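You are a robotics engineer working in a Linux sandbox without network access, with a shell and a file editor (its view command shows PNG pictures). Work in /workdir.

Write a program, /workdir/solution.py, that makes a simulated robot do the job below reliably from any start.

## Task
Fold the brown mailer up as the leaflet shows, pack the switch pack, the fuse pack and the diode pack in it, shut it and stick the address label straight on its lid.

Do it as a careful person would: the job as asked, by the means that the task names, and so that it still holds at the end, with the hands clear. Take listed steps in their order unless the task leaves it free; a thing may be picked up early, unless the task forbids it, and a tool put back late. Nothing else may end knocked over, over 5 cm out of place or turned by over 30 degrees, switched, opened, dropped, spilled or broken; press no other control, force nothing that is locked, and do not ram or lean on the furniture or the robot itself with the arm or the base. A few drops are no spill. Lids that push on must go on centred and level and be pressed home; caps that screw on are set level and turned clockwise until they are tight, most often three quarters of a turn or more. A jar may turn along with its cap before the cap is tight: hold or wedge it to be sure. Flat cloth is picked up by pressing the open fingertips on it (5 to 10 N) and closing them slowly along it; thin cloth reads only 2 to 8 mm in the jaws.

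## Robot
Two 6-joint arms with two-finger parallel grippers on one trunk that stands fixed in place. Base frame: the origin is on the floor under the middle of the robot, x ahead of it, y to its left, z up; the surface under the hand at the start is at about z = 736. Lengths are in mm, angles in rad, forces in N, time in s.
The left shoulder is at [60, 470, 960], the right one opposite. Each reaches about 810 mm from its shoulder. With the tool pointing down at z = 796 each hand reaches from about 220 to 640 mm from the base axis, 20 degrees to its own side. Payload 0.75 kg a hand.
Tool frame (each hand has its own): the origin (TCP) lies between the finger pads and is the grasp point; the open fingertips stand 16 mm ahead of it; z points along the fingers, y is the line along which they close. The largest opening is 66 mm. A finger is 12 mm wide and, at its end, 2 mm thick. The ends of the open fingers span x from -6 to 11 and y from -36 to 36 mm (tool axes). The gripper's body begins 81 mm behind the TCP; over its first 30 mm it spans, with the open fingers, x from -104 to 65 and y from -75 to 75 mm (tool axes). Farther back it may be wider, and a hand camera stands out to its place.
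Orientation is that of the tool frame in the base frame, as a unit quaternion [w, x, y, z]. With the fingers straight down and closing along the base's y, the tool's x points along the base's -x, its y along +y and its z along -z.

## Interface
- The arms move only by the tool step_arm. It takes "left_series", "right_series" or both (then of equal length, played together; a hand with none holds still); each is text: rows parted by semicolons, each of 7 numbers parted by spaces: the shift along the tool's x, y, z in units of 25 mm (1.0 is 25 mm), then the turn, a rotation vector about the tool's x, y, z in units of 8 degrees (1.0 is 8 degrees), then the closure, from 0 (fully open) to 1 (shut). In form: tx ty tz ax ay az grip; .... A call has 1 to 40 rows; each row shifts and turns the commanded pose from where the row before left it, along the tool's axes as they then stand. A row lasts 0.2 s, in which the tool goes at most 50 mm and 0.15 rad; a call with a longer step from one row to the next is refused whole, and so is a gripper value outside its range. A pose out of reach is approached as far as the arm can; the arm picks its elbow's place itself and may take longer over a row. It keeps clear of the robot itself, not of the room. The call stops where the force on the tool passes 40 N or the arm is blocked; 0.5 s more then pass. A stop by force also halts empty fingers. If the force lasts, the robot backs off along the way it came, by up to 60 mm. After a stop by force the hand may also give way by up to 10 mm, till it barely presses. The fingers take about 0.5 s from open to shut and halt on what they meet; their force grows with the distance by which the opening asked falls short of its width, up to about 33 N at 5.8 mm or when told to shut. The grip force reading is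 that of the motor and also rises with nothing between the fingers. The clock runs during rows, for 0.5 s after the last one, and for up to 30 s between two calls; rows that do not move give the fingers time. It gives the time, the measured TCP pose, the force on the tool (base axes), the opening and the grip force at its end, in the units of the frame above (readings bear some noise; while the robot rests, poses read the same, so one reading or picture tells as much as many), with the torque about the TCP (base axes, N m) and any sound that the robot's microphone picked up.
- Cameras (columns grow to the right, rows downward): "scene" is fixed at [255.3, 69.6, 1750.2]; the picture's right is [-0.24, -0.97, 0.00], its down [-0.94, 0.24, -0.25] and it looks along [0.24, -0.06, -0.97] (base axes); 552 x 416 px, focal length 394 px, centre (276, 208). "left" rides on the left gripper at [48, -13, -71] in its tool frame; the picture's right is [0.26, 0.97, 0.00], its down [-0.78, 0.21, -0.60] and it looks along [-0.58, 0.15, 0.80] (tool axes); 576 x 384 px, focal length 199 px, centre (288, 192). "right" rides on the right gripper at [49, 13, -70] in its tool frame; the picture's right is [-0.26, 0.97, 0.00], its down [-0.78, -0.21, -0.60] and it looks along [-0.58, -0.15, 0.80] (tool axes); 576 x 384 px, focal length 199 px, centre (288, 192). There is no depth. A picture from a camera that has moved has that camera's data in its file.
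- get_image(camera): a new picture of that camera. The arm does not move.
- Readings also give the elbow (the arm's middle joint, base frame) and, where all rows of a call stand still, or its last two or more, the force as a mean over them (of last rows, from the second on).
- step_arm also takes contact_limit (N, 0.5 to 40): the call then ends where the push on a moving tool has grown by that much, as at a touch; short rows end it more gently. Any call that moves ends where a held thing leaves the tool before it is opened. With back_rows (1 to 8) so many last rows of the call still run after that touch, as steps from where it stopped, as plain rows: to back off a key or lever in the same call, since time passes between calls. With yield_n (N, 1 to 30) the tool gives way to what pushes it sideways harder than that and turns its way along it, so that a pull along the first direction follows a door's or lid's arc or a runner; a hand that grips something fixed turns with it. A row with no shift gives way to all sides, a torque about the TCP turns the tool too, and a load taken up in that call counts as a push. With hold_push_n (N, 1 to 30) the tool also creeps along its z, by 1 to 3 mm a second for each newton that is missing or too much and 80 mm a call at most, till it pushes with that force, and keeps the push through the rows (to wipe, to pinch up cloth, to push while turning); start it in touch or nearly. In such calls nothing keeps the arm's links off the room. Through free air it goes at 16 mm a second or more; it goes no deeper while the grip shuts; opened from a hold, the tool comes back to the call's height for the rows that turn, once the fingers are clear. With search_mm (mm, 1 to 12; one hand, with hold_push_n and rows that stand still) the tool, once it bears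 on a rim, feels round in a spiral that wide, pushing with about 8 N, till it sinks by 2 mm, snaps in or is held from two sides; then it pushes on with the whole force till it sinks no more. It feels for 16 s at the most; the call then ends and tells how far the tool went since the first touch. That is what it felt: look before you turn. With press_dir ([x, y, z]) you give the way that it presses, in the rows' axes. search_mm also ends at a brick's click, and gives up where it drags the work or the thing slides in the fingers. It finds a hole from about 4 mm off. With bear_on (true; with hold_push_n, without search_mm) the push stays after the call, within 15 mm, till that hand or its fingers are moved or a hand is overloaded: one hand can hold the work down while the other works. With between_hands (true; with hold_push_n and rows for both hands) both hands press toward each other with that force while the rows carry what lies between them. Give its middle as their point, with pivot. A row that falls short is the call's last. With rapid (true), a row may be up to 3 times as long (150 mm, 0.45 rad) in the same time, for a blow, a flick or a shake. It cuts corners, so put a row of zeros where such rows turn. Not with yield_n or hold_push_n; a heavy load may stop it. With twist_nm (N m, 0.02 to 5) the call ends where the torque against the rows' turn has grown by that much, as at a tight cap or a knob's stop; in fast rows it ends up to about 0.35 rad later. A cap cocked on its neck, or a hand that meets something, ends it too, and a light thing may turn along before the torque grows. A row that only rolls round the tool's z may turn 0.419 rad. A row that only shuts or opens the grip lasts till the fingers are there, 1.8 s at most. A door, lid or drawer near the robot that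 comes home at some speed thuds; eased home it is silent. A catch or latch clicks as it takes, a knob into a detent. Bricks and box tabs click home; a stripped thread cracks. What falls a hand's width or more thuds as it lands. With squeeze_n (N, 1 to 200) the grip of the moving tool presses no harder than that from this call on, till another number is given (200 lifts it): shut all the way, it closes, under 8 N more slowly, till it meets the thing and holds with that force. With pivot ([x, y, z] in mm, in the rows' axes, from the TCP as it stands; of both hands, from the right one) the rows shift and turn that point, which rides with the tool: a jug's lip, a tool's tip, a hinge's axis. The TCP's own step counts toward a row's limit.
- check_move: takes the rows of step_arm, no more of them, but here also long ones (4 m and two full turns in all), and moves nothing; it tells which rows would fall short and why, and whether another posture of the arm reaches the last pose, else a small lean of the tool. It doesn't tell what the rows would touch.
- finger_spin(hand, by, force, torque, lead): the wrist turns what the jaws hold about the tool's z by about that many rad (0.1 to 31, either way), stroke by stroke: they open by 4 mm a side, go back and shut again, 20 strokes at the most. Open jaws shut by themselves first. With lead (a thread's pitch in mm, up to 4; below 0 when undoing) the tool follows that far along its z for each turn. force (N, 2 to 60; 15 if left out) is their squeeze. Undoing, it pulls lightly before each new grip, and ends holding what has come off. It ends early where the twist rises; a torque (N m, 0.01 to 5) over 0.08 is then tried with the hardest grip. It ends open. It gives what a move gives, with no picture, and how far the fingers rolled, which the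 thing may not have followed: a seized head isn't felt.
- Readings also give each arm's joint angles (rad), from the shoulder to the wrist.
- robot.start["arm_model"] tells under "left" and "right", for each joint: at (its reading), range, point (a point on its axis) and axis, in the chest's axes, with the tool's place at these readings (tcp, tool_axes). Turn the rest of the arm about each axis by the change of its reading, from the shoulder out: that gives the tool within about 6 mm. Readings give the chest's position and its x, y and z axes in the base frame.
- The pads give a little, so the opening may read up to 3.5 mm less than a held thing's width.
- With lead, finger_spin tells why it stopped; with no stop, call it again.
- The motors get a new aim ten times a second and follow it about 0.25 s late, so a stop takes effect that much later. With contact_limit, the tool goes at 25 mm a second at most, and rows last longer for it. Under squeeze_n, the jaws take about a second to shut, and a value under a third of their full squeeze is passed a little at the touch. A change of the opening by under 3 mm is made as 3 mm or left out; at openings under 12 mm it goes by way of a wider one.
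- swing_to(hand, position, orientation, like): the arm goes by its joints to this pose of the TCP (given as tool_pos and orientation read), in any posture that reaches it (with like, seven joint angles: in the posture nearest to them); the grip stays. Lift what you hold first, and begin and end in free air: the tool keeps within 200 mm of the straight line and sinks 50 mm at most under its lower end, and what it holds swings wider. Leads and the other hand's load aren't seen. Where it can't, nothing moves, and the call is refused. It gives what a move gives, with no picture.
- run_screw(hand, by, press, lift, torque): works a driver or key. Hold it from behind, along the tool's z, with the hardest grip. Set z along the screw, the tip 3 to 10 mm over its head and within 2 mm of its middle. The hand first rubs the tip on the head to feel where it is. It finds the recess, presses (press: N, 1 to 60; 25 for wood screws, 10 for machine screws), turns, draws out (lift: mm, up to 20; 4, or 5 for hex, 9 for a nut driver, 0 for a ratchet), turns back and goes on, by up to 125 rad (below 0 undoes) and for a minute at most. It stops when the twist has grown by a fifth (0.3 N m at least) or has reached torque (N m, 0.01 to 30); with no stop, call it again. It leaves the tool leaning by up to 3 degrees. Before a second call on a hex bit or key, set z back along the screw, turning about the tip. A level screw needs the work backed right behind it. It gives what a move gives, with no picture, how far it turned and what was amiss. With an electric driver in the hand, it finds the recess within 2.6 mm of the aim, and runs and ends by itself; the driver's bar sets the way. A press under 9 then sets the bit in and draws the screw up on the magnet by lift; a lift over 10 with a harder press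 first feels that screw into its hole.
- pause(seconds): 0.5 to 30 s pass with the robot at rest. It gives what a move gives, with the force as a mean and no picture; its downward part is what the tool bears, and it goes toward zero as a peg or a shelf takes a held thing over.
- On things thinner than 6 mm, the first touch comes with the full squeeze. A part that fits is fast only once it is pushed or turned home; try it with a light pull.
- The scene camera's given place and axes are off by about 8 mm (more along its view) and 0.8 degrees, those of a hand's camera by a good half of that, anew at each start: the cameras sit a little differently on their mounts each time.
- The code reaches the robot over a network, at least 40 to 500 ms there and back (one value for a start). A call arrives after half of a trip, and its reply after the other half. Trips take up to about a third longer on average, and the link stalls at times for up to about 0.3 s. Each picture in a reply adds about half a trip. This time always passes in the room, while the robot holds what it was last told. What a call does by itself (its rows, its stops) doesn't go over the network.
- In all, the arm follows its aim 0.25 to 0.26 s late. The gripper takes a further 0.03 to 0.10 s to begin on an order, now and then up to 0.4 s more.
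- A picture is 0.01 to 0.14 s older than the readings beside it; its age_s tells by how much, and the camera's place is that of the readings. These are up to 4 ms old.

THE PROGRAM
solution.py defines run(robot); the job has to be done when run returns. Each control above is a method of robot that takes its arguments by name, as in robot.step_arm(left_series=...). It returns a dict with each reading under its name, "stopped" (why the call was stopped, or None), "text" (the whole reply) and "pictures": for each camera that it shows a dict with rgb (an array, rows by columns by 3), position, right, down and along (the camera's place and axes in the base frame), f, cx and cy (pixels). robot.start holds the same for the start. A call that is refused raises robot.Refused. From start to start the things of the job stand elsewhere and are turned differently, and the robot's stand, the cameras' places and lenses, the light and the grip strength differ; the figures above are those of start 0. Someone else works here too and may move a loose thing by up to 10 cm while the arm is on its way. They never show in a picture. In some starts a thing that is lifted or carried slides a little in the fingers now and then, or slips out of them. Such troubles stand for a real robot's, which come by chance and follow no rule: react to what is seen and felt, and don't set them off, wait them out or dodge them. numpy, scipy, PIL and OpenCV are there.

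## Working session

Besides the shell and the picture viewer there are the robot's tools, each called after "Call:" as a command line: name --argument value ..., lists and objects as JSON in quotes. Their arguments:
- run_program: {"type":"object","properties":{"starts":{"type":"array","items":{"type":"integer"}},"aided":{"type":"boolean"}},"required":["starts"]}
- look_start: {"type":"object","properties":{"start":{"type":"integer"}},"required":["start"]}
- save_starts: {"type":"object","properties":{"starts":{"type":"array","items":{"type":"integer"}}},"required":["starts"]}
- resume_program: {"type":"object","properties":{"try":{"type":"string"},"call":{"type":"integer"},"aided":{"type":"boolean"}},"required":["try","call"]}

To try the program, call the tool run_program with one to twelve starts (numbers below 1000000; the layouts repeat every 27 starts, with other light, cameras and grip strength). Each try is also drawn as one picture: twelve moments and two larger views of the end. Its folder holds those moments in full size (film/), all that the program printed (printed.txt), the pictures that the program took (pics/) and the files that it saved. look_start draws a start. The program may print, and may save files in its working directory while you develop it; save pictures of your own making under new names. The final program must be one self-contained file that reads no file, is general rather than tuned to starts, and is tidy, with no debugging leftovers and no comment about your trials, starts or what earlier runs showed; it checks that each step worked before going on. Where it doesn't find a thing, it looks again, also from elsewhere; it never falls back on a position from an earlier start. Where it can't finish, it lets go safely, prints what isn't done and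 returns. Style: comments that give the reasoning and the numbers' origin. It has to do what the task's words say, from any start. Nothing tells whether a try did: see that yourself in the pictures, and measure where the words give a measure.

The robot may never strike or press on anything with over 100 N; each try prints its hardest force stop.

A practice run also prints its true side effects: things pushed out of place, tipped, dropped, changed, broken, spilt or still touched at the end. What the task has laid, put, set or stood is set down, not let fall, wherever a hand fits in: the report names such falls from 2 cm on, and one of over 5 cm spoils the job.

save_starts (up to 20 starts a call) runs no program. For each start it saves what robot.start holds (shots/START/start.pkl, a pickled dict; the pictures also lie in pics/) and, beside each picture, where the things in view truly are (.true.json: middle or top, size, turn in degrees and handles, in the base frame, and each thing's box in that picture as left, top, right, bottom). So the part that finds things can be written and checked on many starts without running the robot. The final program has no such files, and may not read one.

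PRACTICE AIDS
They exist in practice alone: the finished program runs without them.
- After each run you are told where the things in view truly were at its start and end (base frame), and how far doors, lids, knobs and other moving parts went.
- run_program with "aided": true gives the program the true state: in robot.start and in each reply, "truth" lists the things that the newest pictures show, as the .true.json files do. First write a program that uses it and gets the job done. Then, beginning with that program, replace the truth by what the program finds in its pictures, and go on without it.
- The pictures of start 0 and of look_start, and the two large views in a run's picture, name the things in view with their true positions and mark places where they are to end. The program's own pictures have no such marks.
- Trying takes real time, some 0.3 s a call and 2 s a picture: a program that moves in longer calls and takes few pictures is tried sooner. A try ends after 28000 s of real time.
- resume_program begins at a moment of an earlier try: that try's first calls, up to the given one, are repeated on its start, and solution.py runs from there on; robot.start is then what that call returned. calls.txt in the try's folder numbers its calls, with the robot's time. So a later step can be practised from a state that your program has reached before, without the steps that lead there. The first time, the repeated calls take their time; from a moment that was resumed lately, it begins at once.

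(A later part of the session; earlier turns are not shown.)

Call:
resume_program --try "117_start44" --call 713 --aided true

```text
start 44: the program crashed; ended at 1528 s after 24 calls; force stops 0; side effects: none; picture: runs/123_start44/film.png
truly, at the start (base frame, mm): brown mailer middle [391.0, -250.0, 741.0], turned -43.0 degrees; switch pack middle [385.0, 54.0, 747.0], turned -99.0 degrees; brown mailer inside top [393.0, -247.0, 742.0], turned -43.0 degrees; fuse pack middle [395.0, 162.0, 747.0], turned -154.0 degrees; diode pack middle [508.0, 96.0, 747.0], turned -83.0 degrees; address label middle [587.0, 139.0, 815.0], turned -124.0 degrees; brown mailer back wall middle [447.0, -188.0, 741.0], turned to -0.0 degrees (shut 90.0, open 0.0); brown mailer front wall middle [335.0, -311.0, 741.0], turned to 0.0 degrees (shut 90.0, open 0.0); brown mailer left outer wall middle [306.0, -172.0, 741.0], turned to -0.0 degrees (shut 90.0, open 0.0); brown mailer right outer wall middle [475.0, -327.0, 741.0], turned to -0.0 degrees (shut 90.0, open 0.0); brown mailer left back ear middle [370.0, -120.0, 741.0], turned to 0.0 degrees (shut 90.0, open 0.0); brown mailer right back ear middle [521.0, -259.0, 741.0], turned to 0.0 degrees (shut 90.0, open 0.0); brown mailer left front ear middle [260.0, -240.0, 741.0], turned to -0.0 degrees (shut 90.0, open 0.0); brown mailer right front ear middle [411.0, -379.0, 741.0], turned to -0.0 degrees (shut 90.0, open 0.0); brown mailer left wall top middle [280.0, -148.0, 741.0], turned to -0.0 degrees (shut 90.0, open 0.0); brown mailer right wall top middle [501.0, -351.0, 741.0], turned to -0.0 degrees (shut 90.0, open 0.0)
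truly, at the end (base frame, mm): address label middle [357.0, -177.0, 803.0], turned -128.0 degrees; thumb screw middle [457.0, -647.0, 798.0], turned -95.0 degrees; case cover middle [463.0, -750.0, 799.0], turned -95.0 degrees; thumb screw middle [446.0, -788.0, 798.0], turned -95.0 degrees; torch body middle [463.0, -750.0, 776.0], turned -95.0 degrees; grip clip middle [514.0, -718.0, 783.0], turned -95.0 degrees; scrap tray middle [308.0, -934.0, 752.0], turned -95.0 degrees
truly, parts that move: brown mailer back wall turns from 90 (shut) to 0 (open) degrees: -0 at the start, -0 to 91.2 on the way, 91.2 at the end; brown mailer front wall turns from 90 (shut) to 0 (open) degrees: 0 at the start, 0 to 89.3 on the way, 89.2 at the end; brown mailer left outer wall turns from 90 (shut) to 0 (open) degrees: -0 at the start, -0 to 89.6 on the way, 89.6 at the end; brown mailer right outer wall turns from 90 (shut) to 0 (open) degrees: -0 at the start, -0 to 89.6 on the way, 89.6 at the end; brown mailer left back ear turns from 90 (shut) to 0 (open) degrees: 0 at the start, 0 to 0 on the way, 0 at the end; brown mailer right back ear turns from 90 (shut) to 0 (open) degrees: 0 at the start, 0 to 0 on the way, 0 at the end; brown mailer left front ear turns from 90 (shut) to 0 (open) degrees: -0 at the start, -0 to -0 on the way, -0 at the end; brown mailer right front ear turns from 90 (shut) to 0 (open) degrees: -0 at the start, -0 to 89.4 on the way, 89.4 at the end
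test
```

Call:
resume_program --try "118_start29" --call 615 --aided true

```text
start 29: the program crashed; ended at 1270 s after 27 calls; force stops 0; side effects: none; picture: runs/124_start29/film.png
truly, at the start (base frame, mm): brown mailer middle [334.0, -116.0, 745.0], turned -86.0 degrees; switch pack middle [418.0, 158.0, 751.0], turned 167.0 degrees; brown mailer inside top [338.0, -116.0, 746.0], turned -86.0 degrees; fuse pack middle [510.0, 154.0, 751.0], turned 154.0 degrees; diode pack middle [340.0, 193.0, 751.0], turned -176.0 degrees; address label middle [586.0, 145.0, 818.0], turned -88.0 degrees; brown mailer back wall middle [417.0, -110.0, 745.0], turned to -0.0 degrees (shut 90.0, open 0.0); brown mailer front wall middle [251.0, -123.0, 745.0], turned to 0.0 degrees (shut 90.0, open 0.0); brown mailer left outer wall middle [325.0, -2.0, 745.0], turned to -0.0 degrees (shut 90.0, open 0.0); brown mailer left back ear middle [407.0, -8.0, 745.0], turned to 0.0 degrees (shut 90.0, open 0.0); brown mailer left front ear middle [244.0, -21.0, 745.0], turned to -0.0 degrees (shut 90.0, open 0.0); brown mailer left wall top middle [322.0, 33.0, 745.0], turned to -0.0 degrees (shut 90.0, open 0.0); brown mailer right outer wall middle [343.0, -231.0, 745.0], turned to -0.0 degrees (shut 90.0, open 0.0); brown mailer right back ear middle [423.0, -212.0, 745.0], turned to 0.0 degrees (shut 90.0, open 0.0); brown mailer right front ear middle [260.0, -225.0, 745.0], turned to -0.0 degrees (shut 90.0, open 0.0); brown mailer lid middle [498.0, -104.0, 745.0], turned to -0.0 degrees (shut 90.0, open 0.0)
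truly, at the end (base frame, mm): address label middle [431.0, -136.0, 807.0], turned -133.0 degrees; thumb screw middle [288.0, -681.0, 802.0], turned -104.0 degrees; thumb screw middle [322.0, -543.0, 802.0], turned -104.0 degrees; case cover middle [312.0, -645.0, 803.0], turned -104.0 degrees; grip clip middle [367.0, -622.0, 786.0], turned -104.0 degrees; torch body middle [312.0, -645.0, 780.0], turned -104.0 degrees; dead battery middle [323.0, -856.0, 758.0], turned -98.0 degrees; scrap tray middle [130.0, -802.0, 756.0], turned -104.0 degrees; leaflet middle [591.0, -720.0, 876.0], turned -104.0 degrees
truly, parts that move: brown mailer back wall turns from 90 (shut) to 0 (open) degrees: -0 at the start, -0 to 91.2 on the way, 91.2 at the end; brown mailer front wall turns from 90 (shut) to 0 (open) degrees: 0 at the start, 0 to 89.5 on the way, 89.2 at the end; brown mailer left outer wall turns from 90 (shut) to 0 (open) degrees: -0 at the start, -0 to 89.7 on the way, 89.6 at the end; brown mailer left back ear turns from 90 (shut) to 0 (open) degrees: 0 at the start, 0 to 0 on the way, 0 at the end; brown mailer left front ear turns from 90 (shut) to 0 (open) degrees: -0 at the start, -0 to -0 on the way, -0 at the end; brown mailer left wall top turns from 90 (shut) to 0 (open) degrees: -0 at the start, -0 to 94.9 on the way, 94.7 at the end; brown mailer right outer wall turns from 90 (shut) to 0 (open) degrees: -0 at the start, -0 to 89.6 on the way, 89.6 at the end; brown mailer right back ear turns from 90 (shut) to 0 (open) degrees: 0 at the start, 0 to 0 on the way, 0 at the end
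test
```

Call:
resume_program --try "106_start32" --call 738 --aided true

```text
start 32: the program crashed; ended at 1487 s after 30 calls; force stops 0; side effects: none; picture: runs/125_start32/film.png
truly, at the start (base frame, mm): brown mailer middle [483.0, -220.0, 740.0], turned -131.0 degrees; switch pack middle [357.0, 49.0, 747.0], turned 148.0 degrees; brown mailer inside top [486.0, -223.0, 742.0], turned -131.0 degrees; fuse pack middle [453.0, 124.0, 747.0], turned 171.0 degrees; diode pack middle [320.0, 213.0, 747.0], turned -158.0 degrees; address label middle [577.0, 152.0, 814.0], turned -78.0 degrees; brown mailer right front ear middle [355.0, -245.0, 740.0], turned to -0.0 degrees (shut 90.0, open 0.0); brown mailer front wall middle [421.0, -167.0, 740.0], turned to 0.0 degrees (shut 90.0, open 0.0); brown mailer right outer wall middle [408.0, -308.0, 740.0], turned to -0.0 degrees (shut 90.0, open 0.0); brown mailer right wall top middle [386.0, -334.0, 740.0], turned to -0.0 degrees (shut 90.0, open 0.0); brown mailer left front ear middle [488.0, -90.0, 740.0], turned to -0.0 degrees (shut 90.0, open 0.0); brown mailer right inner wall middle [364.0, -360.0, 740.0], turned to -0.0 degrees (shut 90.0, open 0.0); label feeder middle [636.0, 164.0, 776.0], turned -78.0 degrees; brown mailer right back ear middle [478.0, -351.0, 740.0], turned to 0.0 degrees (shut 90.0, open 0.0); brown mailer back wall middle [546.0, -275.0, 740.0], turned to -0.0 degrees (shut 90.0, open 0.0); brown mailer left outer wall middle [558.0, -133.0, 740.0], turned to -0.0 degrees (shut 90.0, open 0.0)
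truly, at the end (base frame, mm): address label middle [427.0, -107.0, 803.0], turned -129.0 degrees; thumb screw middle [514.0, -593.0, 797.0], turned -87.0 degrees; thumb screw middle [522.0, -735.0, 797.0], turned -87.0 degrees; case cover middle [534.0, -694.0, 798.0], turned -87.0 degrees; torch body middle [534.0, -694.0, 776.0], turned -87.0 degrees; grip clip middle [580.0, -655.0, 782.0], turned -87.0 degrees; scrap tray middle [406.0, -898.0, 751.0], turned -87.0 degrees
truly, parts that move: brown mailer right front ear turns from 90 (shut) to 0 (open) degrees: -0 at the start, -1.9 to 123.7 on the way, 89.4 at the end; brown mailer front wall turns from 90 (shut) to 0 (open) degrees: 0 at the start, -0.7 to 136 on the way, 89.3 at the end; brown mailer right outer wall turns from 90 (shut) to 0 (open) degrees: -0 at the start, -0 to 90.4 on the way, 89.6 at the end; brown mailer right wall top turns from 90 (shut) to 0 (open) degrees: -0 at the start, -0 to 95.3 on the way, 94 at the end; brown mailer left front ear turns from 90 (shut) to 0 (open) degrees: -0 at the start, -1.9 to 131.7 on the way, 89.4 at the end; brown mailer right inner wall turns from 90 (shut) to 0 (open) degrees: -0 at the start, -0 to 103.1 on the way, 85.3 at the end; brown mailer right back ear turns from 90 (shut) to 0 (open) degrees: 0 at the start, -7.2 to 142.8 on the way, 89.5 at the end; brown mailer back wall turns from 90 (shut) to 0 (open) degrees: -0 at the start, -0 to 139.7 on the way, 91 at the end
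test
```

```bash
cd /workdir/dev && python3 lab2.py 123 124 125; tail -qn2 ../runs/12[345]*/log.txt | cut -c1-200
```

```text
123_start44|113:-1/34 M0|114:0/39 M0|97:0/39 M0|84:0/39 M0|72:3/13 M0|72:3/14 M0|72:3/13 M0|72:2/13 M0|67:3/8 M0|64:3/3 M0
124_start29|110:0/35 M0|113:1/41 M1|97:1/41 M1|83:1/41 M1|73:5/21 M-0|72:4/18 M-0|72:2/17 M-0|65:3/3 M-0|64:3/3 M-0
125_start32|89:-39/56 M1|114:-0/33 M1|110:0/32 M0|89:0/32 M0|88:-1/32 M0|76:1/27 M0|70:1/6 M0|69:1/8 M0|70:1/7 M0|64:2/2 M0
737 1527s LABEL [17,2,64]/3/3 rel 3.0
737 1527s DELIVER 713 label pick719l
642 1270s LABEL [15,3,64]/3/3 rel 3.0
642 1270s DELIVER 615 label pick624l
768 1487s LABEL [13,3,64]/2/2 rel 2.0
768 1487s DELIVER 738 label pick745l ERR749[tuck+11]
```

```bash
cd /workdir && python3 - <<'E'
exec(open('dev/ed.py').read())
sub('75','''        place = shape.frame['lid'] @ LABEL_PLACE @ turn(Z, ways.follow)
        held = ways.axes @ turn(X, LABEL_SLOPE * ways.finger, TIP)
''','''        held = ways.axes @ turn(X, LABEL_SLOPE * ways.finger, TIP)
        # Held aslant, the label bends partly along the fingertips' edge, which turns it by up to 3 degrees.
        place = shape.frame['lid'] @ LABEL_PLACE @ turn(Z, ways.follow - 3.3 * held[:, 0, 2])
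''')
E
sed -n '/^def stick_label/,/^def press_label/p' src/75_packing.py; sed -n '/^def tip_up/,/^def fold_front_wall/p' src/70_folding.py; sed -n '/^def raising/,/^def doubling/p' src/55_strokes.py; ./j.sh 107_start41
```

```text
def stick_label(shape, ways, toll):
    """Lay the label on the lid, far edge first, so steeply that the lower finger clears the box.  The other
    hand presses it on, well away from the fingers that hold it.  Then these let go and slide out."""
    def keys_for(shape, ways):
        held = ways.axes @ turn(X, LABEL_SLOPE * ways.finger, TIP)
        # Held aslant, the label bends partly along the fingertips' edge, which turns it by up to 3 degrees.
        place = shape.frame['lid'] @ LABEL_PLACE @ turn(Z, ways.follow - 3.3 * held[:, 0, 2])
        tip = apply(held, TIP) * LEVEL
        length = LABEL[1] / 2 - tip[:, 1:2]
        # The far edge is kept level: a label that lands on a corner twists as it is flattened.
        tilt = np.degrees(np.arcsin(sind(27) / np.maximum(held[:, 1, 2], 0.65)))
        # The hand swings down about that edge.  It gives some slack, as a pull would turn the label in the fingers.
        tips = [tip + (length * (1 - cosd(slope)) + slack) * Y + length * sind(slope) * Z
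                for slope, slack in zip(np.linspace(tilt[:, None] + 3, np.degrees(6 / length), 4), (0, 1, 2, 2.5))]
        arc = [Key(place @ placed(turn(X, -tilt) @ held, TIP, point), 0, shape, NAMES, 12) for point in tips]
        free = arc[-1]._replace(tool=arc[-1].tool @ shift(-7 * np.outer(ways.finger, Y)), gap=14.0, wait=0.4)
        out = free._replace(tool=shift(-30 * unit(free.tool[:, :3, 2] * LEVEL)) @ free.tool, wait=0.0)
        return [backed_off(arc[0], 0, 32), backed_off(arc[0], 0, 12), *arc, free, out, backed_off(out, 50, 20)]

    ways, place = either_way(ways), shape.frame['lid'] @ LABEL_PLACE
    # Upside down the label is as straight, but it is better if it reads like the print on the lid.
    ways = ways._replace(spot=apply(place @ turn(Z, ways.follow) @ ways.axes, TIP), cost=ways.follow / 60)
    spots = apply(place, [(x, y, 0) for x in (-22, 0, 22) for y in (-14, 14)])
    return Task([Stroke(shape, ways, keys_for, toll=toll), pressing(shape, spots, push=-8 * Z)], no_nearer_than(27))


def press_label(shape, pose):
def tip_up(shape):
    """With the back wall held down, all that lies before it is one long lever.
    Once that crease is broken, the blank is a seesaw."""
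    if shape.angles['back wall'] > shape.angles['bottom'] + 15:
        return Task([rocking(shape, 'lid', spots_on('lid', (40, 80), (-30, 0, 30), CARD), {'bottom': shape.angles['back wall']}, 0)])
    first, last = ({'bottom': angle, 'back wall': angle, 'front wall': 8} for angle in (32, 92))
    return Task([raising(shape, 'front wall', (-68, -48, -25, 25, 48, 68), first, 1.8, 9, [last]),
                 pressing(shape, on_card((15, 45, 70), (74, 90)) + on_card((95, 112), [74]), [last], -18 * Z - 4 * Y, (22, 32, 43, 56))], out_of_line(X, 45))


# A crease springs back by nearly half, so a wall is folded until its ears meet the sides, and held there.
WALL_CREASE = 138


def fold_front_wall(shape):
def raising(shape, name, along, goal, lift, shove, then=()):
    """Raise a flap that lies flat to the goal, at one of these places along its cut edge, which takes the force lift.
    If further goals are given, the finger lets go, slips under the flap and carries it on to them.

    No finger gets under card on a table.  But a steep finger that stands on the table and presses its pad
    against the cut edge carries it up by friction.  The blank yields to that push, and the arm falls back
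    by some mm now and then; so the finger goes on shoving the blank toward the other hand while it rises."""
    outward, axis = PANELS[name].outward, hinge_axis(name)

    def keys_for(shape, ways):
        def key(bent, out, up=0.0, pitch=ways.follow, overlap=0.0, push=NO_PUSH, **more):
            frame = np.eye(4) if bent is shape else bent.frame[name]
            point = apply(frame, ways.spot - overlap * outward) + out * outward + up * Z
            return Key(touching(turn(axis, pitch) @ ways.axes, ways.finger, OPEN, point, -Z), OPEN, bent, (name,),
                       push=rotate(frame, push), **more)

        press, shapes = -shove * outward, on_the_way(shape, [goal], 13)[1:]
        near = key(shape, 5, 6)
        keys = [backed_off(near, 20, 15), near, key(shape, 3.5, push=-4 * Z, speed=12, wait=0.2),
                key(shape, 0, push=press / 4 - 3 * Z, speed=8), key(shape, -2, push=press - 2 * Z, speed=4, wait=0.4)]
        keys += [key(bent, -2 - 8 * k / len(shapes), push=press + lift * Z, speed=25) for k, bent in enumerate(shapes, 1)]
        keys.append(key(shapes[-1], 10, 5))
        if then:
            keys += [key(shape, 12, 8, 48), *(key(shape, out, 2, 48, speed=25) for out in (12, -20))]
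            keys += [key(bent, -6, 0, 48, 16, speed=100) for bent in on_the_way(shape, then, 36)[1:]]
            keys += [keys[-3], keys[-5]]
        return keys + [backed_off(keys[-1], 25, 10)]

    ways = astride(name, spots_on(name, flap_length(name), along, 0.6), (-24, -12, 0, 12, 24), (66, 74, 82))
    return Stroke(shape, ways._replace(cost=6 * ways.cost + (ways.follow < 70)), keys_for)


def under_edge(shape, name, ways, axes, face, gap=OPEN):
    """The tool pose in which a finger bears on a flap's underside with its tip at the way's spot; or, while
    the finger's face (given as a direction toward the tip) leans over the flap, with that face on the flap's edge."""
    panel, frame = PANELS[name], shape.frame[name]
    overlap = flap_length(name) - (ways.spot - panel.hinge) @ panel.outward
    face = rotate(inverse(frame), face)
    lean = np.maximum(np.arctan2(-face[:, 2], -face @ panel.outward), 0)[:, None]
    point = ways.spot + overlap[:, None] * ((1 - np.cos(lean)) * panel.outward - np.sin(lean) * Z)
    return touching(axes, ways.finger, gap, apply(frame, point), frame[:3, 2])


def tipped(shape):
    """How the mailer hangs when its front wall is lifted by TIPPING."""
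    angle = np.degrees(np.arcsin(TIPPING / flap_length('bottom')))
    return shape.bent({'bottom': angle, 'front wall': 90 - angle})


def scooping(shape, name, along, hinge, goal, rest):
    """A finger slips under a flap while the mailer is tipped, and bends the hinge to the goal and back to rest."""
    outward, axis = PANELS[name].outward, hinge_axis(name)

    def keys_for(shape, ways):
        def key(angle, **more):
            bent, pitch = shape.bent({hinge: angle}), turn(axis, 36 + ways.follow * angle)
            return Key(under_edge(bent, name, ways, pitch @ ways.axes, rotate(pitch, -outward)), OPEN, bent, (name, hinge), **more)

        under = Key(touching(key(0).tool, ways.finger, OPEN, ways.spot + 10 * outward + 6 * Z, -Z), OPEN, tipped(shape), (name,), 40)
        near = under._replace(tool=shift(20 * outward) @ under.tool)
        arc = [key(angle) for angle in (*np.linspace(20, goal, 6), (goal + rest) / 2, rest)]
        return [backed_off(near, 20, 15), near, under, *arc, backed_off(arc[-1])]

    spots = spots_on(name, flap_length(name) - 20, along)
    return Stroke(shape, astride(name, spots, range(-36, 37, 12), (0, 0.12, 0.25)), keys_for)


def rolling(shape, names, along, stages):
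    """Take the corner of a flap that is bent to an L between the fingers.  The lower finger slips under its
    foot while the mailer is tipped and sets that upright; then the hand swings over the top and shuts.
    Last it tilts inward, which shears the inner wall down and its tab into the slot.
    A stage gives the hinges' angles, the hand's pitch, how far the finger reaches past the corner, and the opening."""
    foot = names[0]
    outward, axis = PANELS[foot].outward, hinge_axis(foot)
    sandwich = [*names, *(n for n in NAMES if n.endswith('ear'))]

    def keys_for(shape, ways):
        def key(angles, pitch, depth, gap, **more):
            bent = shape.bent(dict(zip(names, angles)))
            point = apply(bent.frame[foot], ways.spot - depth * (outward + max(-cosd(pitch), 0) * Z))
            return Key(placed(turn(axis, pitch) @ ways.axes, fingertip(ways.finger, gap), point), gap, bent, sandwich, **more)

        arc = [key(*stage, speed=60 if stage[1] < 90 else 14) for stage in stages]
        # The hand comes in level and nearly shut, so that the upper finger meets the flap low down and stays outside it.
        near = key(stages[0][0], 44, 0, 18)
        near = near._replace(tool=shift(60 * outward) @ near.tool, shape=shape)
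        if arc[0].shape.angles[foot] == 0:
            # Tipping lifts a flat side most near the front.
            near, arc[0] = (k._replace(tool=shift(7 * Z - (ways.spot + 22) * Y) @ k.tool, shape=tipped(k.shape)) for k in (near, arc[0]))
        angles, _, depth, gap = stages[-1]
        if sum(angles) < 270:
            return [backed_off(near, 15, 10), near, *arc, backed_off(arc[-1], 45, 0)]
        shut, tilted = (key(angles, pitch, depth, gap, speed=14, wait=1.0)._replace(gap=0.0) for pitch in (87, 100))
        off = arc[-1]._replace(gap=30.0, speed=60)
        return [backed_off(near, 15, 10), near, *arc, shut, *2 * [tilted, tilted._replace(gap=30.0, wait=0.6)], off, backed_off(off, 85, 0)]

    return Stroke(shape, astride(foot, spots_on(foot, flap_length(foot), along), range(-36, 37, 4)), keys_for)


def doubling(shape, name, ways, goals, dwell):
== 107_start41
room pick58l f[411,114]>[459,241] pick68l s[282,141]>[255,213] pick78l d[372,180]>[562,248]
83 tip blank up D D D @149 > 
175 307s SETBACK it has not worked.
182 tip blank up @186 > 
205 371s SETBACK it has not worked.
212 tip blank up > 
212 390s SETBACK there is no place on the table where the arms can do this.
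219 tip blank up > 
219 434s SETBACK there is no place on the table where the arms can do this.
226 tip blank up > 
226 462s SETBACK there is no place on the table where the arms can do this.
233 tip blank up > 
233 489s SETBACK there is no place on the table where the arms can do this.
240 516s count:2698 < work:2684 < main:2879 < run:2831 GiveUp('6 tries to tip the blank up have failed')
```

```bash
cd /workdir && echo "ROWS=4; PICS=1; COUNT=1" > dev/opts.py; N=2 ./go.sh x_one 107_start41/state_149; cd dev; python3 why3.py 107_start41/state_212 | tail -12 | cut -c1-220; cd ..; ./w.sh '10[67]' 'tip blank up' | cut -c1-170
```

```text
150 265s engage R@[25,-114,1] az-78 el0 r90 f74 L@[15,90,3] az90 el43 r225 f0
162 301s FOLD 149 tip blank up @150 > 
-60:230/221/156 w0,7 h0,0 =0/0
-40:218/218/82 w0,70 h0,0 =0/0
-20:267/260/72 w0,72 h0,0 =0/0
0:343/334/107 w0,107 h0,0 =0/0
20:380/380/176 w0,172 h0,0 =0/0
40:422/422/263 w0,207 h0,0 =0/0
60:493/493/393 w0,245 h0,0 =0/0
80:569/569/530 w8,200 h0,0 =0/0
100:591/591/504 w18,110 h0,0 =0/0
120:518/517/339 w16,32 h0,0 =0/0
140:466/466/240 w22,20 h0,0 =0/0
160:413/413/159 w18,27 h0,0 =0/0
106:30 (360,-239)/60 R@[25,-114,1] az-102 r270 f74 L@[70,90,3] az60 el56 r270 65 tip blank up D D D @135 > B37 tip37
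106:32 (437,-180)/18 R@[48,-114,1] az-90 r90 f74 L@[15,90,3] az90 el56 r90 75 tip blank up d D D D D D D @226 > B37 tip37
106:33 (419,-218)/17 R@[-25,-114,1] az-78 r90 f74 L@[-45,90,3] az90 el56 r90 64 tip blank up D D D D D D D @198 > F10 B37 tip37
106:36 (398,-201)/41 R@[-25,-114,1] az-114 r270 f74 L@[15,90,3] az60 el56 r90 64 tip blank up D D D D D @170 > F18 B35 tip36
106:37 (417,-125)/17 R@[48,-114,1] az-90 r90 f74 L@[70,90,3] az90 el56 r270 53 tip blank up D D D @132 > B38 tip38
106:38 (401,-199)/39 R@[-25,-114,1] az-90 r270 f74 L@[15,90,3] az90 el56 r270 53 tip blank up D D D @130 ERR150[F-11] > F19 B33 tip34
106:42 (420,-138)/50 R@[25,-114,1] az-102 r270 f74 L@[15,90,3] az90 el56 r270 65 tip blank up D D D D D D @204 > B38 tip38
106:46 (398,-276)/39 R@[48,-114,1] az-102 r270 f74 L@[70,90,3] az90 el43 r225 64 tip blank up D D D D D D D d D D D @283 > B37 tip38
106:47 (355,-293)/62 R@[25,-114,1] az-114 r270 f82 L@[70,90,3] az30 el32 r135 99 tip blank up D D D D D D D D D D D D @324 > B37 tip38
106:48 (400,-260)/40 R@[48,-114,1] az-90 r90 f82 L@[70,90,3] az60 el43 r135 75 tip blank up D D D D @164 > B37 tip38
107:28 (440,-200)/30 R@[-48,-114,1] az-90 r270 f74 L@[-45,90,3] az60 el43 r135 75 tip blank up D D D D D @192 > B37 tip37
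107:29 (392,-200)/39 R@[-25,-114,1] az-90 r270 f74 L@[15,90,3] az90 el56 r270 74 tip blank up D D @136 > F19 B33 tip34
107:30 (398,-156)/41 R@[-25,-114,1] az-90 r270 f74 L@[15,90,3] az60 el56 r90 64 tip blank up D D D @132 > B38 tip38
107:36 (396,-218)/40 R@[-25,-114,1] az-90 r270 f82 L@[15,90,3] az60 el56 r90 66 tip blank up D D D D D @172 > B38 tip38
107:39 (421,-138)/51 R@[-25,-114,1] az-102 r90 f74 L@[15,90,3] az90 el56 r270 64 tip blank up D D D D @160 > B37 tip37
107:40 (478,0)/151 L@[25,-114,1] az-78 r270 f74 R@[15,90,3] az120 el43 r180 84 tip blank up D D D @156 > B35 tip36
107:41 (414,-200)/9 R@[25,-114,1] az-78 r90 f74 L@[15,90,3] az90 el43 r225 83 tip blank up D D D @149 >
107:41 (415,-199)/9 R@[25,-114,1] az-78 r90 f74 L@[15,74,3] az90 el43 r135 182 tip blank up @186 >
107:41 212 tip blank up >
107:41 219 tip blank up >
107:41 226 tip blank up >
107:41 233 tip blank up >
107:43 (420,-185)/18 R@[25,-114,1] az-90 r90 f74 L@[45,90,3] az90 el56 r270 78 tip blank up D D D @153 > F17 B34 tip34
107:44 (438,-202)/10 R@[25,-114,1] az-78 r90 f74 L@[15,90,3] az90 el43 r135 64 tip blank up D D D @128 > B37 tip38
107:45 (416,-187)/18 R@[48,-114,1] az-90 r90 f74 L@[45,90,3] az90 el56 r90 77 tip blank up D D D D @162 > B37 tip38
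107:49 (454,-139)/9 R@[48,-114,1] az-78 r90 f74 L@[45,90,3] az90 el43 r135 87 tip blank up D D D D @169 > B38 tip38
107:50 (561,-161)/29 R@[25,-114,1] az-114 r90 f74 L@[-15,90,3] az90 el43 r225 67 tip blank up D D D D D D D D D D D @272 > B36 tip36
```

Call:
resume_program --try "107_start41" --call 149 --aided true

```text
start 41: the program crashed; ended at 321 s after 88 calls; force stops 0; side effects: none; picture: runs/126_start41/film.png
truly, at the start (base frame, mm): brown mailer middle [387.0, -164.0, 741.0], turned -79.0 degrees; switch pack middle [279.0, 143.0, 747.0], turned -58.0 degrees; brown mailer inside top [391.0, -163.0, 742.0], turned -79.0 degrees; fuse pack middle [407.0, 116.0, 747.0], turned 159.0 degrees; diode pack middle [368.0, 183.0, 747.0], turned 15.0 degrees; address label middle [511.0, 141.0, 815.0], turned -103.0 degrees; brown mailer front wall middle [306.0, -179.0, 741.0], turned to 0.0 degrees (shut 90.0, open 0.0); brown mailer left front ear middle [288.0, -78.0, 741.0], turned to -0.0 degrees (shut 90.0, open 0.0); brown mailer left outer wall middle [366.0, -51.0, 741.0], turned to -0.0 degrees (shut 90.0, open 0.0); brown mailer left wall top middle [359.0, -16.0, 741.0], turned to -0.0 degrees (shut 90.0, open 0.0); brown mailer back wall middle [469.0, -148.0, 741.0], turned to -0.0 degrees (shut 90.0, open 0.0); brown mailer right front ear middle [326.0, -280.0, 741.0], turned to -0.0 degrees (shut 90.0, open 0.0); brown mailer left back ear middle [448.0, -48.0, 741.0], turned to 0.0 degrees (shut 90.0, open 0.0); brown mailer left inner wall middle [353.0, 17.0, 741.0], turned to -0.0 degrees (shut 90.0, open 0.0); brown mailer right outer wall middle [408.0, -277.0, 741.0], turned to -0.0 degrees (shut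 90.0, open 0.0); label feeder middle [570.0, 127.0, 777.0], turned -103.0 degrees
truly, at the end (base frame, mm): brown mailer middle [412.0, -196.0, 741.0], turned 10.0 degrees; switch pack middle [253.0, 214.0, 747.0], turned -11.0 degrees; brown mailer inside top [412.0, -192.0, 743.0], turned 10.0 degrees; fuse pack middle [454.0, 244.0, 747.0], turned 138.0 degrees; diode pack middle [556.0, 251.0, 747.0], turned 59.0 degrees; address label middle [511.0, 141.0, 815.0], turned -103.0 degrees; brown mailer lid middle [384.0, -34.0, 741.0], turned to 0.1 degrees (shut 90.0, open 0.0); brown mailer back wall middle [398.0, -114.0, 741.0], turned to 0.1 degrees (shut 90.0, open 0.0); brown mailer tuck flap middle [370.0, 42.0, 741.0], turned to 0.0 degrees (shut 90.0, open 0.0); brown mailer left lid wing middle [290.0, -51.0, 741.0], turned to 0.0 degrees (shut 90.0, open 0.0); brown mailer right lid wing middle [477.0, -18.0, 741.0], turned to 0.0 degrees (shut 90.0, open 0.0); brown mailer left back ear middle [297.0, -134.0, 741.0], turned to 0.0 degrees (shut 90.0, open 0.0); brown mailer right back ear middle [499.0, -98.0, 741.0], turned to 0.0 degrees (shut 90.0, open 0.0); brown mailer left outer wall middle [299.0, -216.0, 741.0], turned to 0.0 degrees (shut 90.0, open 0.0); brown mailer right outer wall middle [526.0, -176.0, 741.0], turned to 0.0 degrees (shut 90.0, open 0.0); brown mailer front wall middle [427.0, -278.0, 741.0], turned to 0.1 degrees (shut 90.0, open 0.0)
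truly, parts that move: brown mailer front wall turns from 90 (shut) to 0 (open) degrees: 0 at the start, 0 to 10.7 on the way, 0.1 at the end; brown mailer left front ear turns from 90 (shut) to 0 (open) degrees: -0 at the start, -0 to -0 on the way, -0 at the end; brown mailer left outer wall turns from 90 (shut) to 0 (open) degrees: -0 at the start, -0 to -0 on the way, 0 at the end; brown mailer left wall top turns from 90 (shut) to 0 (open) degrees: -0 at the start, -0 to -0 on the way, -0 at the end; brown mailer back wall turns from 90 (shut) to 0 (open) degrees: -0 at the start, -0 to 14.3 on the way, 0.1 at the end; brown mailer right front ear turns from 90 (shut) to 0 (open) degrees: -0 at the start, -0 to -0 on the way, -0 at the end; brown mailer left back ear turns from 90 (shut) to 0 (open) degrees: 0 at the start, 0 to 0 on the way, 0 at the end; brown mailer left inner wall turns from 90 (shut) to 0 (open) degrees: -0 at the start, -0 to -0 on the way, 0 at the end
test
```

```bash
cd /workdir/dev && tail -3 ../runs/126*/log.txt | cut -c1-200; python3 tr4.py 126_start41 160 215 | tail -22; ls ../runs/126*/pics/*.png | sed 's/.*\///' | tr '\n' ' '
```

```text
237 320s SETBACK it has not worked
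237 320s SAVED 
237 320s _rec:2901 < main:2945 < run:2881 TypeError("Handler.recover() missing 1 required positional argument: 'outcome'")
162 M-2,2,2/1/0 l 16,88,7 e0,1,0 f4,0,14 w0 r 21,-89,18 e1,-1,2 f4,0,4 w63
163 M-2,2,2/1/0 l 16,88,7 e0,1,0 f3,-1,14 w0 r 21,-89,18 e1,-1,2 f5,1,5 w63
164 M-2,2,2/1/0 l 17,88,7 e0,1,0 f4,-1,13 w0 r 19,-87,11 e-2,-1,1 f-12,-4,6 w63
165 M-2,2,2/1/0 l 17,88,7 e0,1,0 f4,-1,12 w0 r 19,-87,11 e-2,-1,1 f-12,-4,7 w63
166 M-2,2,2/1/0 l 16,88,7 e0,1,0 f3,-1,14 w0 r 20,-86,13 e-1,0,1 f-1,-1,-2 w63
167 M-2,2,2/1/0 l 16,88,7 e0,1,0 f4,0,14 w0 r 22,-83,12 e-3,-20,-118 f-14,-9,5 w65
170 M-2,3,2/1/0 l 16,88,7 e0,1,0 f3,1,13 w0 r 23,-82,12 e-3,-18,-118 f1,-12,5 w66
173 M-1,5,7/1/6 l 16,88,7 e-1,1,0 f4,1,14 w0 r 23,-79,32 e-2,-15,-99 f2,-10,-7 w66 F3 B6
176 M-1,6,11/1/10 l 16,88,7 e-1,0,0 f3,0,13 w0 r 23,-76,48 e-2,-12,-83 f2,-10,-7 w66 F7 B10
179 M-1,7,15/1/14 l 16,88,7 e-1,0,0 f3,1,15 w0 r 23,-71,64 e-2,-7,-66 f0,-11,-5 w66 F11 B14 tip14
182 M-1,5,2/1/0 l 16,88,7 e-1,0,0 f4,-1,13 w0 r 17,-48,78 e-9,15,-53 f-2,-1,-7 w63 F0 B0 tip0
185 M-1,5,2/1/0 l 16,88,7 e-1,0,0 f3,-1,12 w0 r 16,-40,92 e-9,24,-39 f-2,-1,-7 w63
188 M-1,5,2/1/0 l 16,88,7 e-1,0,0 f3,-1,12 w0 r 15,-31,103 e-11,32,-28 f-1,0,-7 w63
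191 M-1,5,2/1/0 l 16,88,7 e-1,0,0 f2,-1,13 w0 r 22,-72,97 e-4,-9,-34 f3,0,5 w63
194 M-1,5,2/1/0 l 16,88,7 e-1,0,0 f4,-1,13 w0 r 22,-90,61 e-4,-27,-70 f3,1,4 w63
197 M-1,5,2/1/0 l 16,88,7 e-1,0,0 f4,-1,13 w0 r 22,-104,30 e-3,-40,-101 f-12,1,4 w63
200 M-1,5,2/1/0 l 16,88,7 e-1,0,0 f3,-1,13 w0 r 21,-89,28 e-4,-25,-102 f13,-1,-6 w63
203 M-1,5,2/1/0 l 16,88,7 e-1,0,0 f4,-1,13 w0 r 20,-71,28 e-5,-8,-102 f8,-1,-6 w63
206 M-1,5,2/1/0 l 16,88,7 e-1,0,0 f3,-1,14 w0 r 21,-52,91 e-5,11,-40 f-1,0,-7 w63
209 M-1,5,2/1/0 l 16,88,7 e-1,0,0 f3,-2,14 w0 r 22,-21,137 e-3,42,6 f4,0,-6 w63
212 M-1,5,2/1/0 l 16,88,7 e-1,0,0 f4,-2,14 w0 r 22,25,164 e-4,88,34 f-3,-1,-4 w63
215 M-1,5,2/1/0 l 16,88,7 e-1,0,0 f3,-1,13 w0 r 21,79,175 e-5,142,44 f-13,-5,1 w63
179_left.png 181_scene.png 182_right.png 183_left.png 189_scene.png 190_right.png 198_left.png 199_right.png 201_left.png 202_right.png 204_left.png 205_right.png 207_left.png 208_right.png 211_left.png 212_right.png 214_left.png 215_right.png 217_left.png 218_right.png 220_left.png 221_right.png 223_left.png 224_right.png 226_left.png 227_right.png 229_left.png 230_right.png 232_left.png 233_right.png 235_left.png 236_right.png 238_left.png 239_right.png 242_left.png 243_right.png 245_left.png 246_right.png 248_left.png 249_right.png 251_left.png 252_right.png 254_left.png 255_right.png 257_left.png 258_right.png 260_left.png 261_right.png 268_scene.png 269_right.png 270_left.png 
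```

```bash
cd /workdir/dev && python3 sheet.py 3 0.75 ../runs/126*/pics/{199,202,205,208,212,215}_right.png
```

```text
(no output)
```

View /workdir/v/s.png

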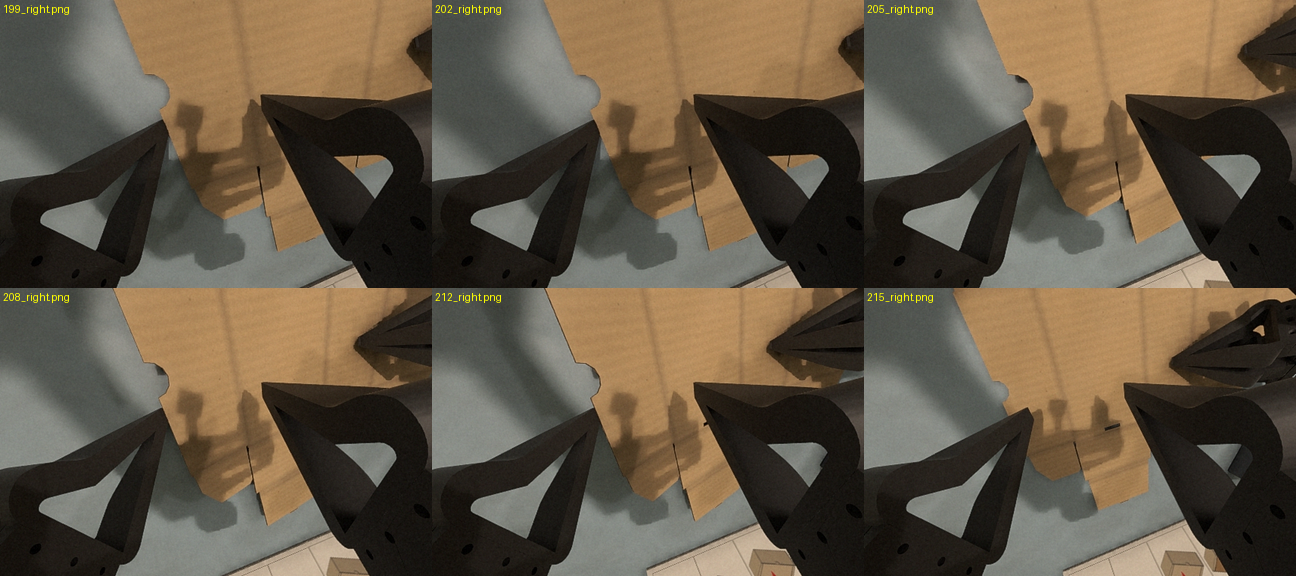

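```bash
cd /workdir/dev && cat why3.py | cut -c1-220; python3 why3.py 107_start41/state_212 | head -4 | cut -c1-220; grep -n "look" ../runs/107_start41/log.txt | tail -12 | cut -c1-200; sed -n 1,22p ../src/70_folding.py; sed -n '/^def fold_front_wall/,/^def lay_down/p' ../src/70_folding.py
```

```text
"""why3.py run/state: the next step at this saved state: by yaw: roomy / reachable / room for task / worker / holder / both / both and reachable"""
from t_pick import *
b=bench(sys.argv[1]); r,arms=b.room,b.rig.arms; r.nudging=True
if len(sys.argv)>2: exec(sys.argv[2])
step=b.steps_left()[0]; t=step.task(b.shape); print(step.name,ps(b.mailer.pose),astr(b.mailer.angles),[len(k.ways.cost) for k in t.strokes],'handles',[len(k.ways.cost) for k in handles(b.shape)])
St=Stations(r,arms,b.mailer); yaws=wrap(yaw_of(St.poses)+1)
for yaw in range(-180,180,20):
    i=np.flatnonzero((yaws>=yaw)&(yaws<yaw+20)); i=i[r.crowding(b.mailer,St.poses[i])<1]
    if not len(i): continue
    o=f'{yaw}:{len(i)}/{np.isfinite(St.effort[i]).sum()}'
    i=i[has_room(r,t,St.poses[i],ROOMY)]
    if len(i):
        A=np.array([[least_costs(r,a,k,St.poses[i]) for k in t.strokes] for a in arms]); ok=(A[:,0]+A[::-1,1:].sum(1)).min(0)<99
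        o+=f'/{len(i)} w%d,%d'%tuple(np.isfinite(A[:,0]).sum(1))+(' h%d,%d'%tuple(np.isfinite(A[:,1]).sum(1)) if len(t.strokes)>1 else '')+f' ={ok.sum()}/{np.isfinite(St.effort[i[ok]]).sum()}'
    print(o)
tip the blank up (415.8,-196.6)/10.6 B6 lid-5 [150, 0] handles []
-180:354/346/120 w0,59 h0,0 =0/0
-160:269/269/86 w0,69 h0,0 =0/0
-140:214/214/94 w0,77 h0,0 =0/0
35:192 340s look 1 fit223 (415.1,-199.4)/9.9 F3 B3 lid-2 | 
36:205 371s look 2 fit413 (416.0,-197.5)/10.5 F-2 B3 lid-2 | 
40:207 380s look 0 fit154 (416.2,-197.0)/10.6 F-2 B3 lid-2 | 
41:212 390s look 2 fit364 (415.8,-196.6)/10.6 B6 lid-5 | 
46:214 425s look 0 fit151 (416.8,-197.6)/10.5 B6 lid-5 | 
47:219 434s look 2 fit409 (414.8,-197.4)/10.7 B6 lid-5 Lo2 Lt-2 | 
52:221 452s look 0 fit151 (416.9,-197.5)/10.5 B6 lid-5 Lo2 Lt-2 | 
53:226 462s look 2 fit433 (414.8,-196.9)/10.7 B6 lid-5 Lo2 Lt-2 | 
58:228 479s look 0 fit154 (416.7,-197.5)/10.5 B6 lid-5 Lo2 Lt-2 | 
59:233 489s look 2 fit440 (415.5,-197.9)/10.7 B6 lid-5 Lo2 Lt-2 | 
64:235 506s look 0 fit154 (416.7,-197.5)/10.5 B6 lid-5 Lo2 Lt-2 | 
65:240 516s look 2 fit342 (415.2,-197.1)/10.5 B6 lid-5 Lo2 Lt-2 | 
# ---------------------------------------------------------------------------
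# The folds
# ---------------------------------------------------------------------------

def on_card(xs, ys):
    return [(sign * x, y, CARD) for sign in BOTH for x in xs for y in ys]


def out_of_line(across, limit):
    """A push that is far to one side of the hold spins the blank or twists it up."""
    return lambda a, b: np.where(abs((a - b) @ across) < 1.4 * limit, ((a - b) @ across / limit) ** 4, np.inf)


def tip_up(shape):
    """With the back wall held down, all that lies before it is one long lever.
    Once that crease is broken, the blank is a seesaw."""
    if shape.angles['back wall'] > shape.angles['bottom'] + 15:
        return Task([rocking(shape, 'lid', spots_on('lid', (40, 80), (-30, 0, 30), CARD), {'bottom': shape.angles['back wall']}, 0)])
    first, last = ({'bottom': angle, 'back wall': angle, 'front wall': 8} for angle in (32, 92))
    return Task([raising(shape, 'front wall', (-68, -48, -25, 25, 48, 68), first, 1.8, 9, [last]),
                 pressing(shape, on_card((15, 45, 70), (74, 90)) + on_card((95, 112), [74]), [last], -18 * Z - 4 * Y, (22, 32, 43, 56))], out_of_line(X, 45))

def fold_front_wall(shape):
    """Take the front wall while the blank is tipped up, set the bottom down and bend the wall against the table."""
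    goals = {'bottom': 0, 'front wall': max(shape.slope('front wall'), 55)}, {'front wall': WALL_CREASE}, {'front wall': 88}
    return Task([pinching(shape, 'front wall', spots_on('front wall', 42, (-55, -28, 28, 55), MID), goals, 12, carried_by('back wall'))])


def lay_down(shape):
```

```bash
cd /workdir && sed -n 1,224p src/60_bench.py
```

```text
# ---------------------------------------------------------------------------
# The bench: knowing where things are, and getting about among them
# ---------------------------------------------------------------------------

# How large the errors in Arm.set_errors are expected to be, from the robot's description.
ERROR_SIZES = np.repeat([0.03, 0.03, 0.008, 4.0, 0.005, 3.0], 3)
# An arm's joint readings, its camera's pose in the blank's frame, and the weights of that pose's errors.
Sighting = namedtuple('Sighting', 'arm reading camera weight')


class Bench:
    def __init__(self, robot):
        self.rig = Rig(robot)
        self.random = np.random.default_rng(0)
        self.mailer = self.room = None
        self.things = {}  # the poses of the label and the packs, as long as they lie about
        self.wanted = None  # the one of them that is being fetched
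        self.cleared = False  # whether the packs have been moved out of the blank's way
        self.delivered = set()
        self.latched = set()  # the sides whose tabs have clicked home

    @property
    def shape(self):
        return self.mailer.at(np.eye(4))

    # Getting about

    def clearance(self, arm, joints, gap, other_balls):
        """By posture, the arm's gaps to the mailer, the table, the other things, the other arm and the trunk."""
        balls = arm.balls(joints, gap)
        return np.stack([(self.mailer.distance(balls[..., :3]) - balls[..., 3]).min(-1),
                         (balls[..., 2] - balls[..., 3]).min(-1) - self.rig.table_z, self.room.clearance(balls),
                         balls_apart(balls, other_balls), 3 * trunk_gap(arm.shoulder, arm.tool(joints))], -1)

    def route(self, arm, goal, gap, other_balls, wanted=30.0):
        """A path to the goal that keeps clear of everything, or None.  The fingers move in the middle of it.
        Detours lift the arm at the shoulder near either end and, failing that, stray at random."""
        lift = -np.eye(6)[1]
        detours = [[]] + [[arm.q + a * lift, goal + b * lift] for a, b in
                          sorted(itertools.product((0.0, 0.12, 0.3, 0.55), repeat=2), key=sum)[1:]]
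        stray = self.random.normal(size=(120, 3, 6)) * [0.2, 0.1, 0.25, 0.2, 0.2, 0.2]
        detours += [[arm.q + a + 0.15 * lift, (arm.q + goal) / 2 + b + 0.5 * lift, goal + c + 0.15 * lift]
                    for a, b, c in stray]
        best = (np.inf, None)
        for detour in detours:
            stops = [arm.q, *(np.clip(q, JOINT_LOW, JOINT_HIGH) for q in detour), goal]
            joints = np.concatenate([[arm.q]] + [joint_line(a, b) for a, b in zip(stops, stops[1:])])
            gaps = np.interp(np.linspace(0, 1, len(joints)), (0.2, 0.6), (arm.gap, gap))
            fine, fine_gaps = np.split(ndimage.zoom(np.c_[joints, gaps], (3, 1), order=1, mode='nearest'), [6], 1)
            clear = self.clearance(arm, fine, fine_gaps[:, 0], other_balls)
            # Near its ends the route cannot be much clearer than they are.
            way = np.r_[0, np.cumsum(norm(np.diff(arm.tool(fine)[:, :3, 3], axis=0)))][:, None]
            needed = np.minimum(wanted, np.minimum(clear[0] + 0.15 * way, clear[-1] + 0.15 * (way[-1] - way)))
            lack = (needed - clear).max()
            if lack < best[0] and np.all(clear > (clear[[0, -1]] - 2).min(0, initial=8)):
                best = (lack, Path(arm, [Row(q, g, NO_PUSH) for q, g in zip(joints[1:], gaps[1:])]))
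                if lack < 3:
                    break
        return best[1]

    def travel(self, goals, wanted=30.0):
        """Bring one or both arms to their goals, each given as (joints, opening)."""
        goals = {arm: (q, arm.gap if arm.load else gap) for arm, (q, gap) in goals.items()}
        for order in itertools.permutations(goals):
            standing = {arm: arm.balls(arm.q, arm.gap) for arm in self.rig.arms}
            paths = []
            for arm in order:
                standing[arm] = arm.balls(*goals[arm])
                if balls_apart(*standing.values()) < 0:
                    break
                path = self.route(arm, *goals[arm], standing[self.rig.other(arm)], wanted)
                if not path:
                    break
                arm.trim = np.zeros(6)  # it belonged to the old posture
                paths.append(path.wait())
            else:
                steps = np.arange(max(len(path.rows) for path in paths))
                swept = [path.arm.balls(np.array([row.q for row in path.rows]).take(steps, 0, mode='clip'), OPEN)
                         for path in paths]
                for together in [paths] if balls_apart(swept[0], swept[-1]).min() > 25 else zip(paths):
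                    self.rig.move(*together)
                for path in paths:
                    if len(path.rows) > 4:
                        path.arm.learn()
                return
        raise Setback('there is no clear way for the arms')

    def deploy(self, goals):
        """The same, but an arm without a goal is parked."""
        self.travel({arm: goals.get(arm, arm.parked) for arm in self.rig.arms})

    def park(self, *arms):
        self.travel({arm: arm.parked for arm in arms or self.rig.arms})

    def viewpoints(self, arm, target, distances, clear=40.0, elevations=(40, 88)):
        """Random postures in which the hand's camera has the target in the part
        of its picture that the fingers leave free."""
        count = 1500
        axes = leaning(*self.random.uniform([0, elevations[0], 0], [360, elevations[1], 360], (count, 3)).T)
        aim = turn(X, self.random.uniform(-25, -5, count)) @ turn(Y, self.random.uniform(-15, 15, count))
        camera = shift(target) @ axes @ shift(np.outer(self.random.uniform(*distances, count), -Z)) @ aim
        joints = arm.solve(camera @ inverse(arm.mount))
        joints = joints[(joint_margin(joints) > 0.1) & (abs(joints[:, 3]) < 1.6)]
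        other = self.rig.other(arm)
        return joints[self.clearance(arm, joints, OPEN, other.balls(other.q, other.gap)).min(-1) > clear]

    # Finding things

    def survey(self, view):
        """Find the packs, the label and the obstacles in a scene picture taken with the arms parked."""
        self.things = {name: spot_loose(view, name, self.rig.table_z)[1] for name in LOOKS}
        self.room = Room(view, self.mailer, self.things)

    def calibrate(self):
        """The flat blank is a target of known shape.  Pictures of it from many postures
        give each arm's errors, the table's height and the scene camera's true pose."""
        rig = self.rig
        scene = rig.view()
        score, self.mailer = search(scene, Mailer(shift([450, -130, rig.table_z])), 300, range(0, 360, 4))
        if score < 0.6:
            raise Setback('the blank is not in sight')
        self.survey(scene)
        sightings = self.sight_blank(rig.left) + self.sight_blank(rig.right)
        scene = rig.view()
        _, now = search(scene, self.mailer, 130, yaw_of(self.mailer.pose) + np.arange(-40, 41, 4))
        if norm(now.corners('lid') - self.mailer.corners('lid')).max() > 20:
            raise Setback('the blank has been moved')
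        self.mailer = Mailer(self.fit_arms(sightings))
        rig.table_z = self.mailer.pose[2, 3]
        self.locate_camera(scene, 40)
        rig.scene_pose = scene.pose = self.mailer.pose @ scene.pose
        self.survey(scene)

    def fit_arms(self, sightings):
        """Set the arms' errors so that the sightings agree, but for a few that may be false.  Gives the blank's pose."""
        def misfit(x):
            for arm, errors in zip(self.rig.arms, x[4:].reshape(2, -1)):
                arm.set_errors(errors * ERROR_SIZES)
                arm.q = arm.joints()
            found = np.array([arm.tool(reading + arm.zero) @ arm.mount for arm, reading, _, _ in sightings])
            off = twist_of(inverse(lying(*x[:4]) @ [s.camera for s in sightings]) @ found)
            return np.r_[np.einsum('nij,nj->ni', [s.weight for s in sightings], off).ravel(), x[4:]]

        first = np.r_[self.mailer.pose[:3, 3], yaw_of(self.mailer.pose), np.zeros(2 * len(ERROR_SIZES))]
        for _ in range(5):
            best = optimize.least_squares(misfit, first, loss='soft_l1', f_scale=2.0).x
            errors = norm(misfit(best)[:6 * len(sightings)].reshape(-1, 6))
            if errors.max() < 8:
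                return lying(*best[:4])
            del sightings[errors.argmax()]
        misfit(first)
        raise Setback('the pictures of the blank do not agree')

    def locate_camera(self, view, spread):
        """Give the view its pose in the flat blank's frame."""
        _, seen = search(view, self.mailer, spread, yaw_of(self.mailer.pose) + np.arange(-10, 11, 2))
        view.pose = inverse(seen.pose) @ view.pose
        return fit_camera(view, Mailer())

    def sight_blank(self, arm, count=11):
        """Sightings from postures that lie far apart."""
        postures = np.concatenate([self.viewpoints(arm, apply(self.mailer.pose, [x, y, 0]), (170, 330), 70, (30, 88))
                                   for x, y in ((0, 0), (0, 140), (-80, 40), (80, 40))])
        chosen = [arm.q]
        for _ in range(count):
            apart = norm((postures[:, None] - chosen) * [3, 3, 3, 1.2, 1.5, 0.6]).min(1)
            chosen.append(postures[apart.argmax()])
        sightings, chosen = [], chosen[1:]
        while chosen:
            self.travel({arm: (chosen.pop(np.argmin(norm(np.array(chosen) - arm.q))), OPEN)}, wanted=60)
            view = self.rig.view(arm)
            information, fitting = self.locate_camera(view, 70)
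            if fitting > 70:
                # The encoders' steps alone leave 1.5 mrad and 0.4 mm.
                doubt = np.linalg.inv(information) + np.diag(np.repeat([0.0015, 0.4], 3) ** 2)
                sightings.append(Sighting(arm, arm.joints() - arm.zero, view.pose, np.linalg.cholesky(np.linalg.inv(doubt)).T))
        self.park(arm)
        if len(sightings) < 6:
            raise Setback(f'the {arm.name} camera saw too little of the blank')
        return sightings

    def look(self, *arms, guesses=(), **hinges):
        """Bring the mailer and the loose packs up to date from the scene camera and these
        arms' cameras.  Gives how well the pictures bear the mailer's shape out."""
        for arm in self.rig.arms:
            arm.foot = arm.usual_foot
        views = [self.rig.view(arm) for arm in (None, *arms)]
        self.mailer, fit = read_mailer(views, guesses or [self.mailer], **hinges)
        # What is left of an arm's errors in this posture shows in how far its camera had to give.
        for arm, view in zip(arms, views[1:]):
            arm.foot = view.pose @ inverse(arm.tool() @ arm.mount) @ arm.foot
        for name in PACKS.keys() & self.things.keys():
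            score, pose = spot(views[0], name, ON_TABLE, self.things[name][:3, 3], 140, range(0, 180, 10), 3)
            if score > SURE:
                self.things[name] = pose
        self.room.put_packs(self.things, self.wanted)
        return fit

    def aim_at(self, arm, names):
        """Bring a hand's camera to a place nearby that shows these panels well.  Tells whether there is one."""
        rim = apply(self.mailer.frames[EDGE_PANEL], EDGE_POINT - EDGE_NORMAL)[np.isin(NAMES, sum(map(carried_by, names), []))[EDGE_PANEL] & (EDGE_HINGE < 0)]
        postures = self.viewpoints(arm, rim.mean(0), (190, 340), 60, (35, 70))
        if arm.load or not len(postures):
            return False
        eyes = (arm.tool(postures) @ arm.mount)[:, :3, 3]
        hidden = np.array([(self.mailer.cast(eye, rim)[1] < -3).mean() for eye in eyes])
        costs = norm(postures - arm.q) + 4 * hidden + norm(eyes - rim.mean(0)) / 200
        self.travel({arm: (postures[costs.argmin()], OPEN)})
        return True

    def inspect(self, outcome, thorough=False):
        """See how far these hinges have got toward the outcome.  A thorough look takes none of the others for granted."""
        square = {name: 90 for side in self.latched for name in held_by(side)}
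        mailer = self.mailer = self.mailer.bent(square)
        guesses = [mailer.bent({name: share * angle + (1 - share) * mailer.angles[name] for name, angle in outcome.items()})
                   for share in ((1, 0, 0.5) if outcome else [0])]
        free = [name for name in NAMES if name not in square and not name.endswith('inner wall')]
        worked, others = ([name for name in free if (name in outcome) == wanted] for wanted in (True, False))
        self.mailer, shown = guesses[thorough and bool(outcome)], list(outcome) or NAMES
        middle = self.mailer.corners(shown[0]).mean(0)
        arms = sorted(self.rig.arms, key=lambda arm: -norm(arm.tool()[:3, 3] - middle))
        arms = [arm for arm in arms if self.aim_at(arm, shown)]
        return self.look(*arms, guesses=guesses, worked=worked, others=others if thorough else creased(mailer, others),
                         doubt=ANY_ANGLE if thorough else 20)
```

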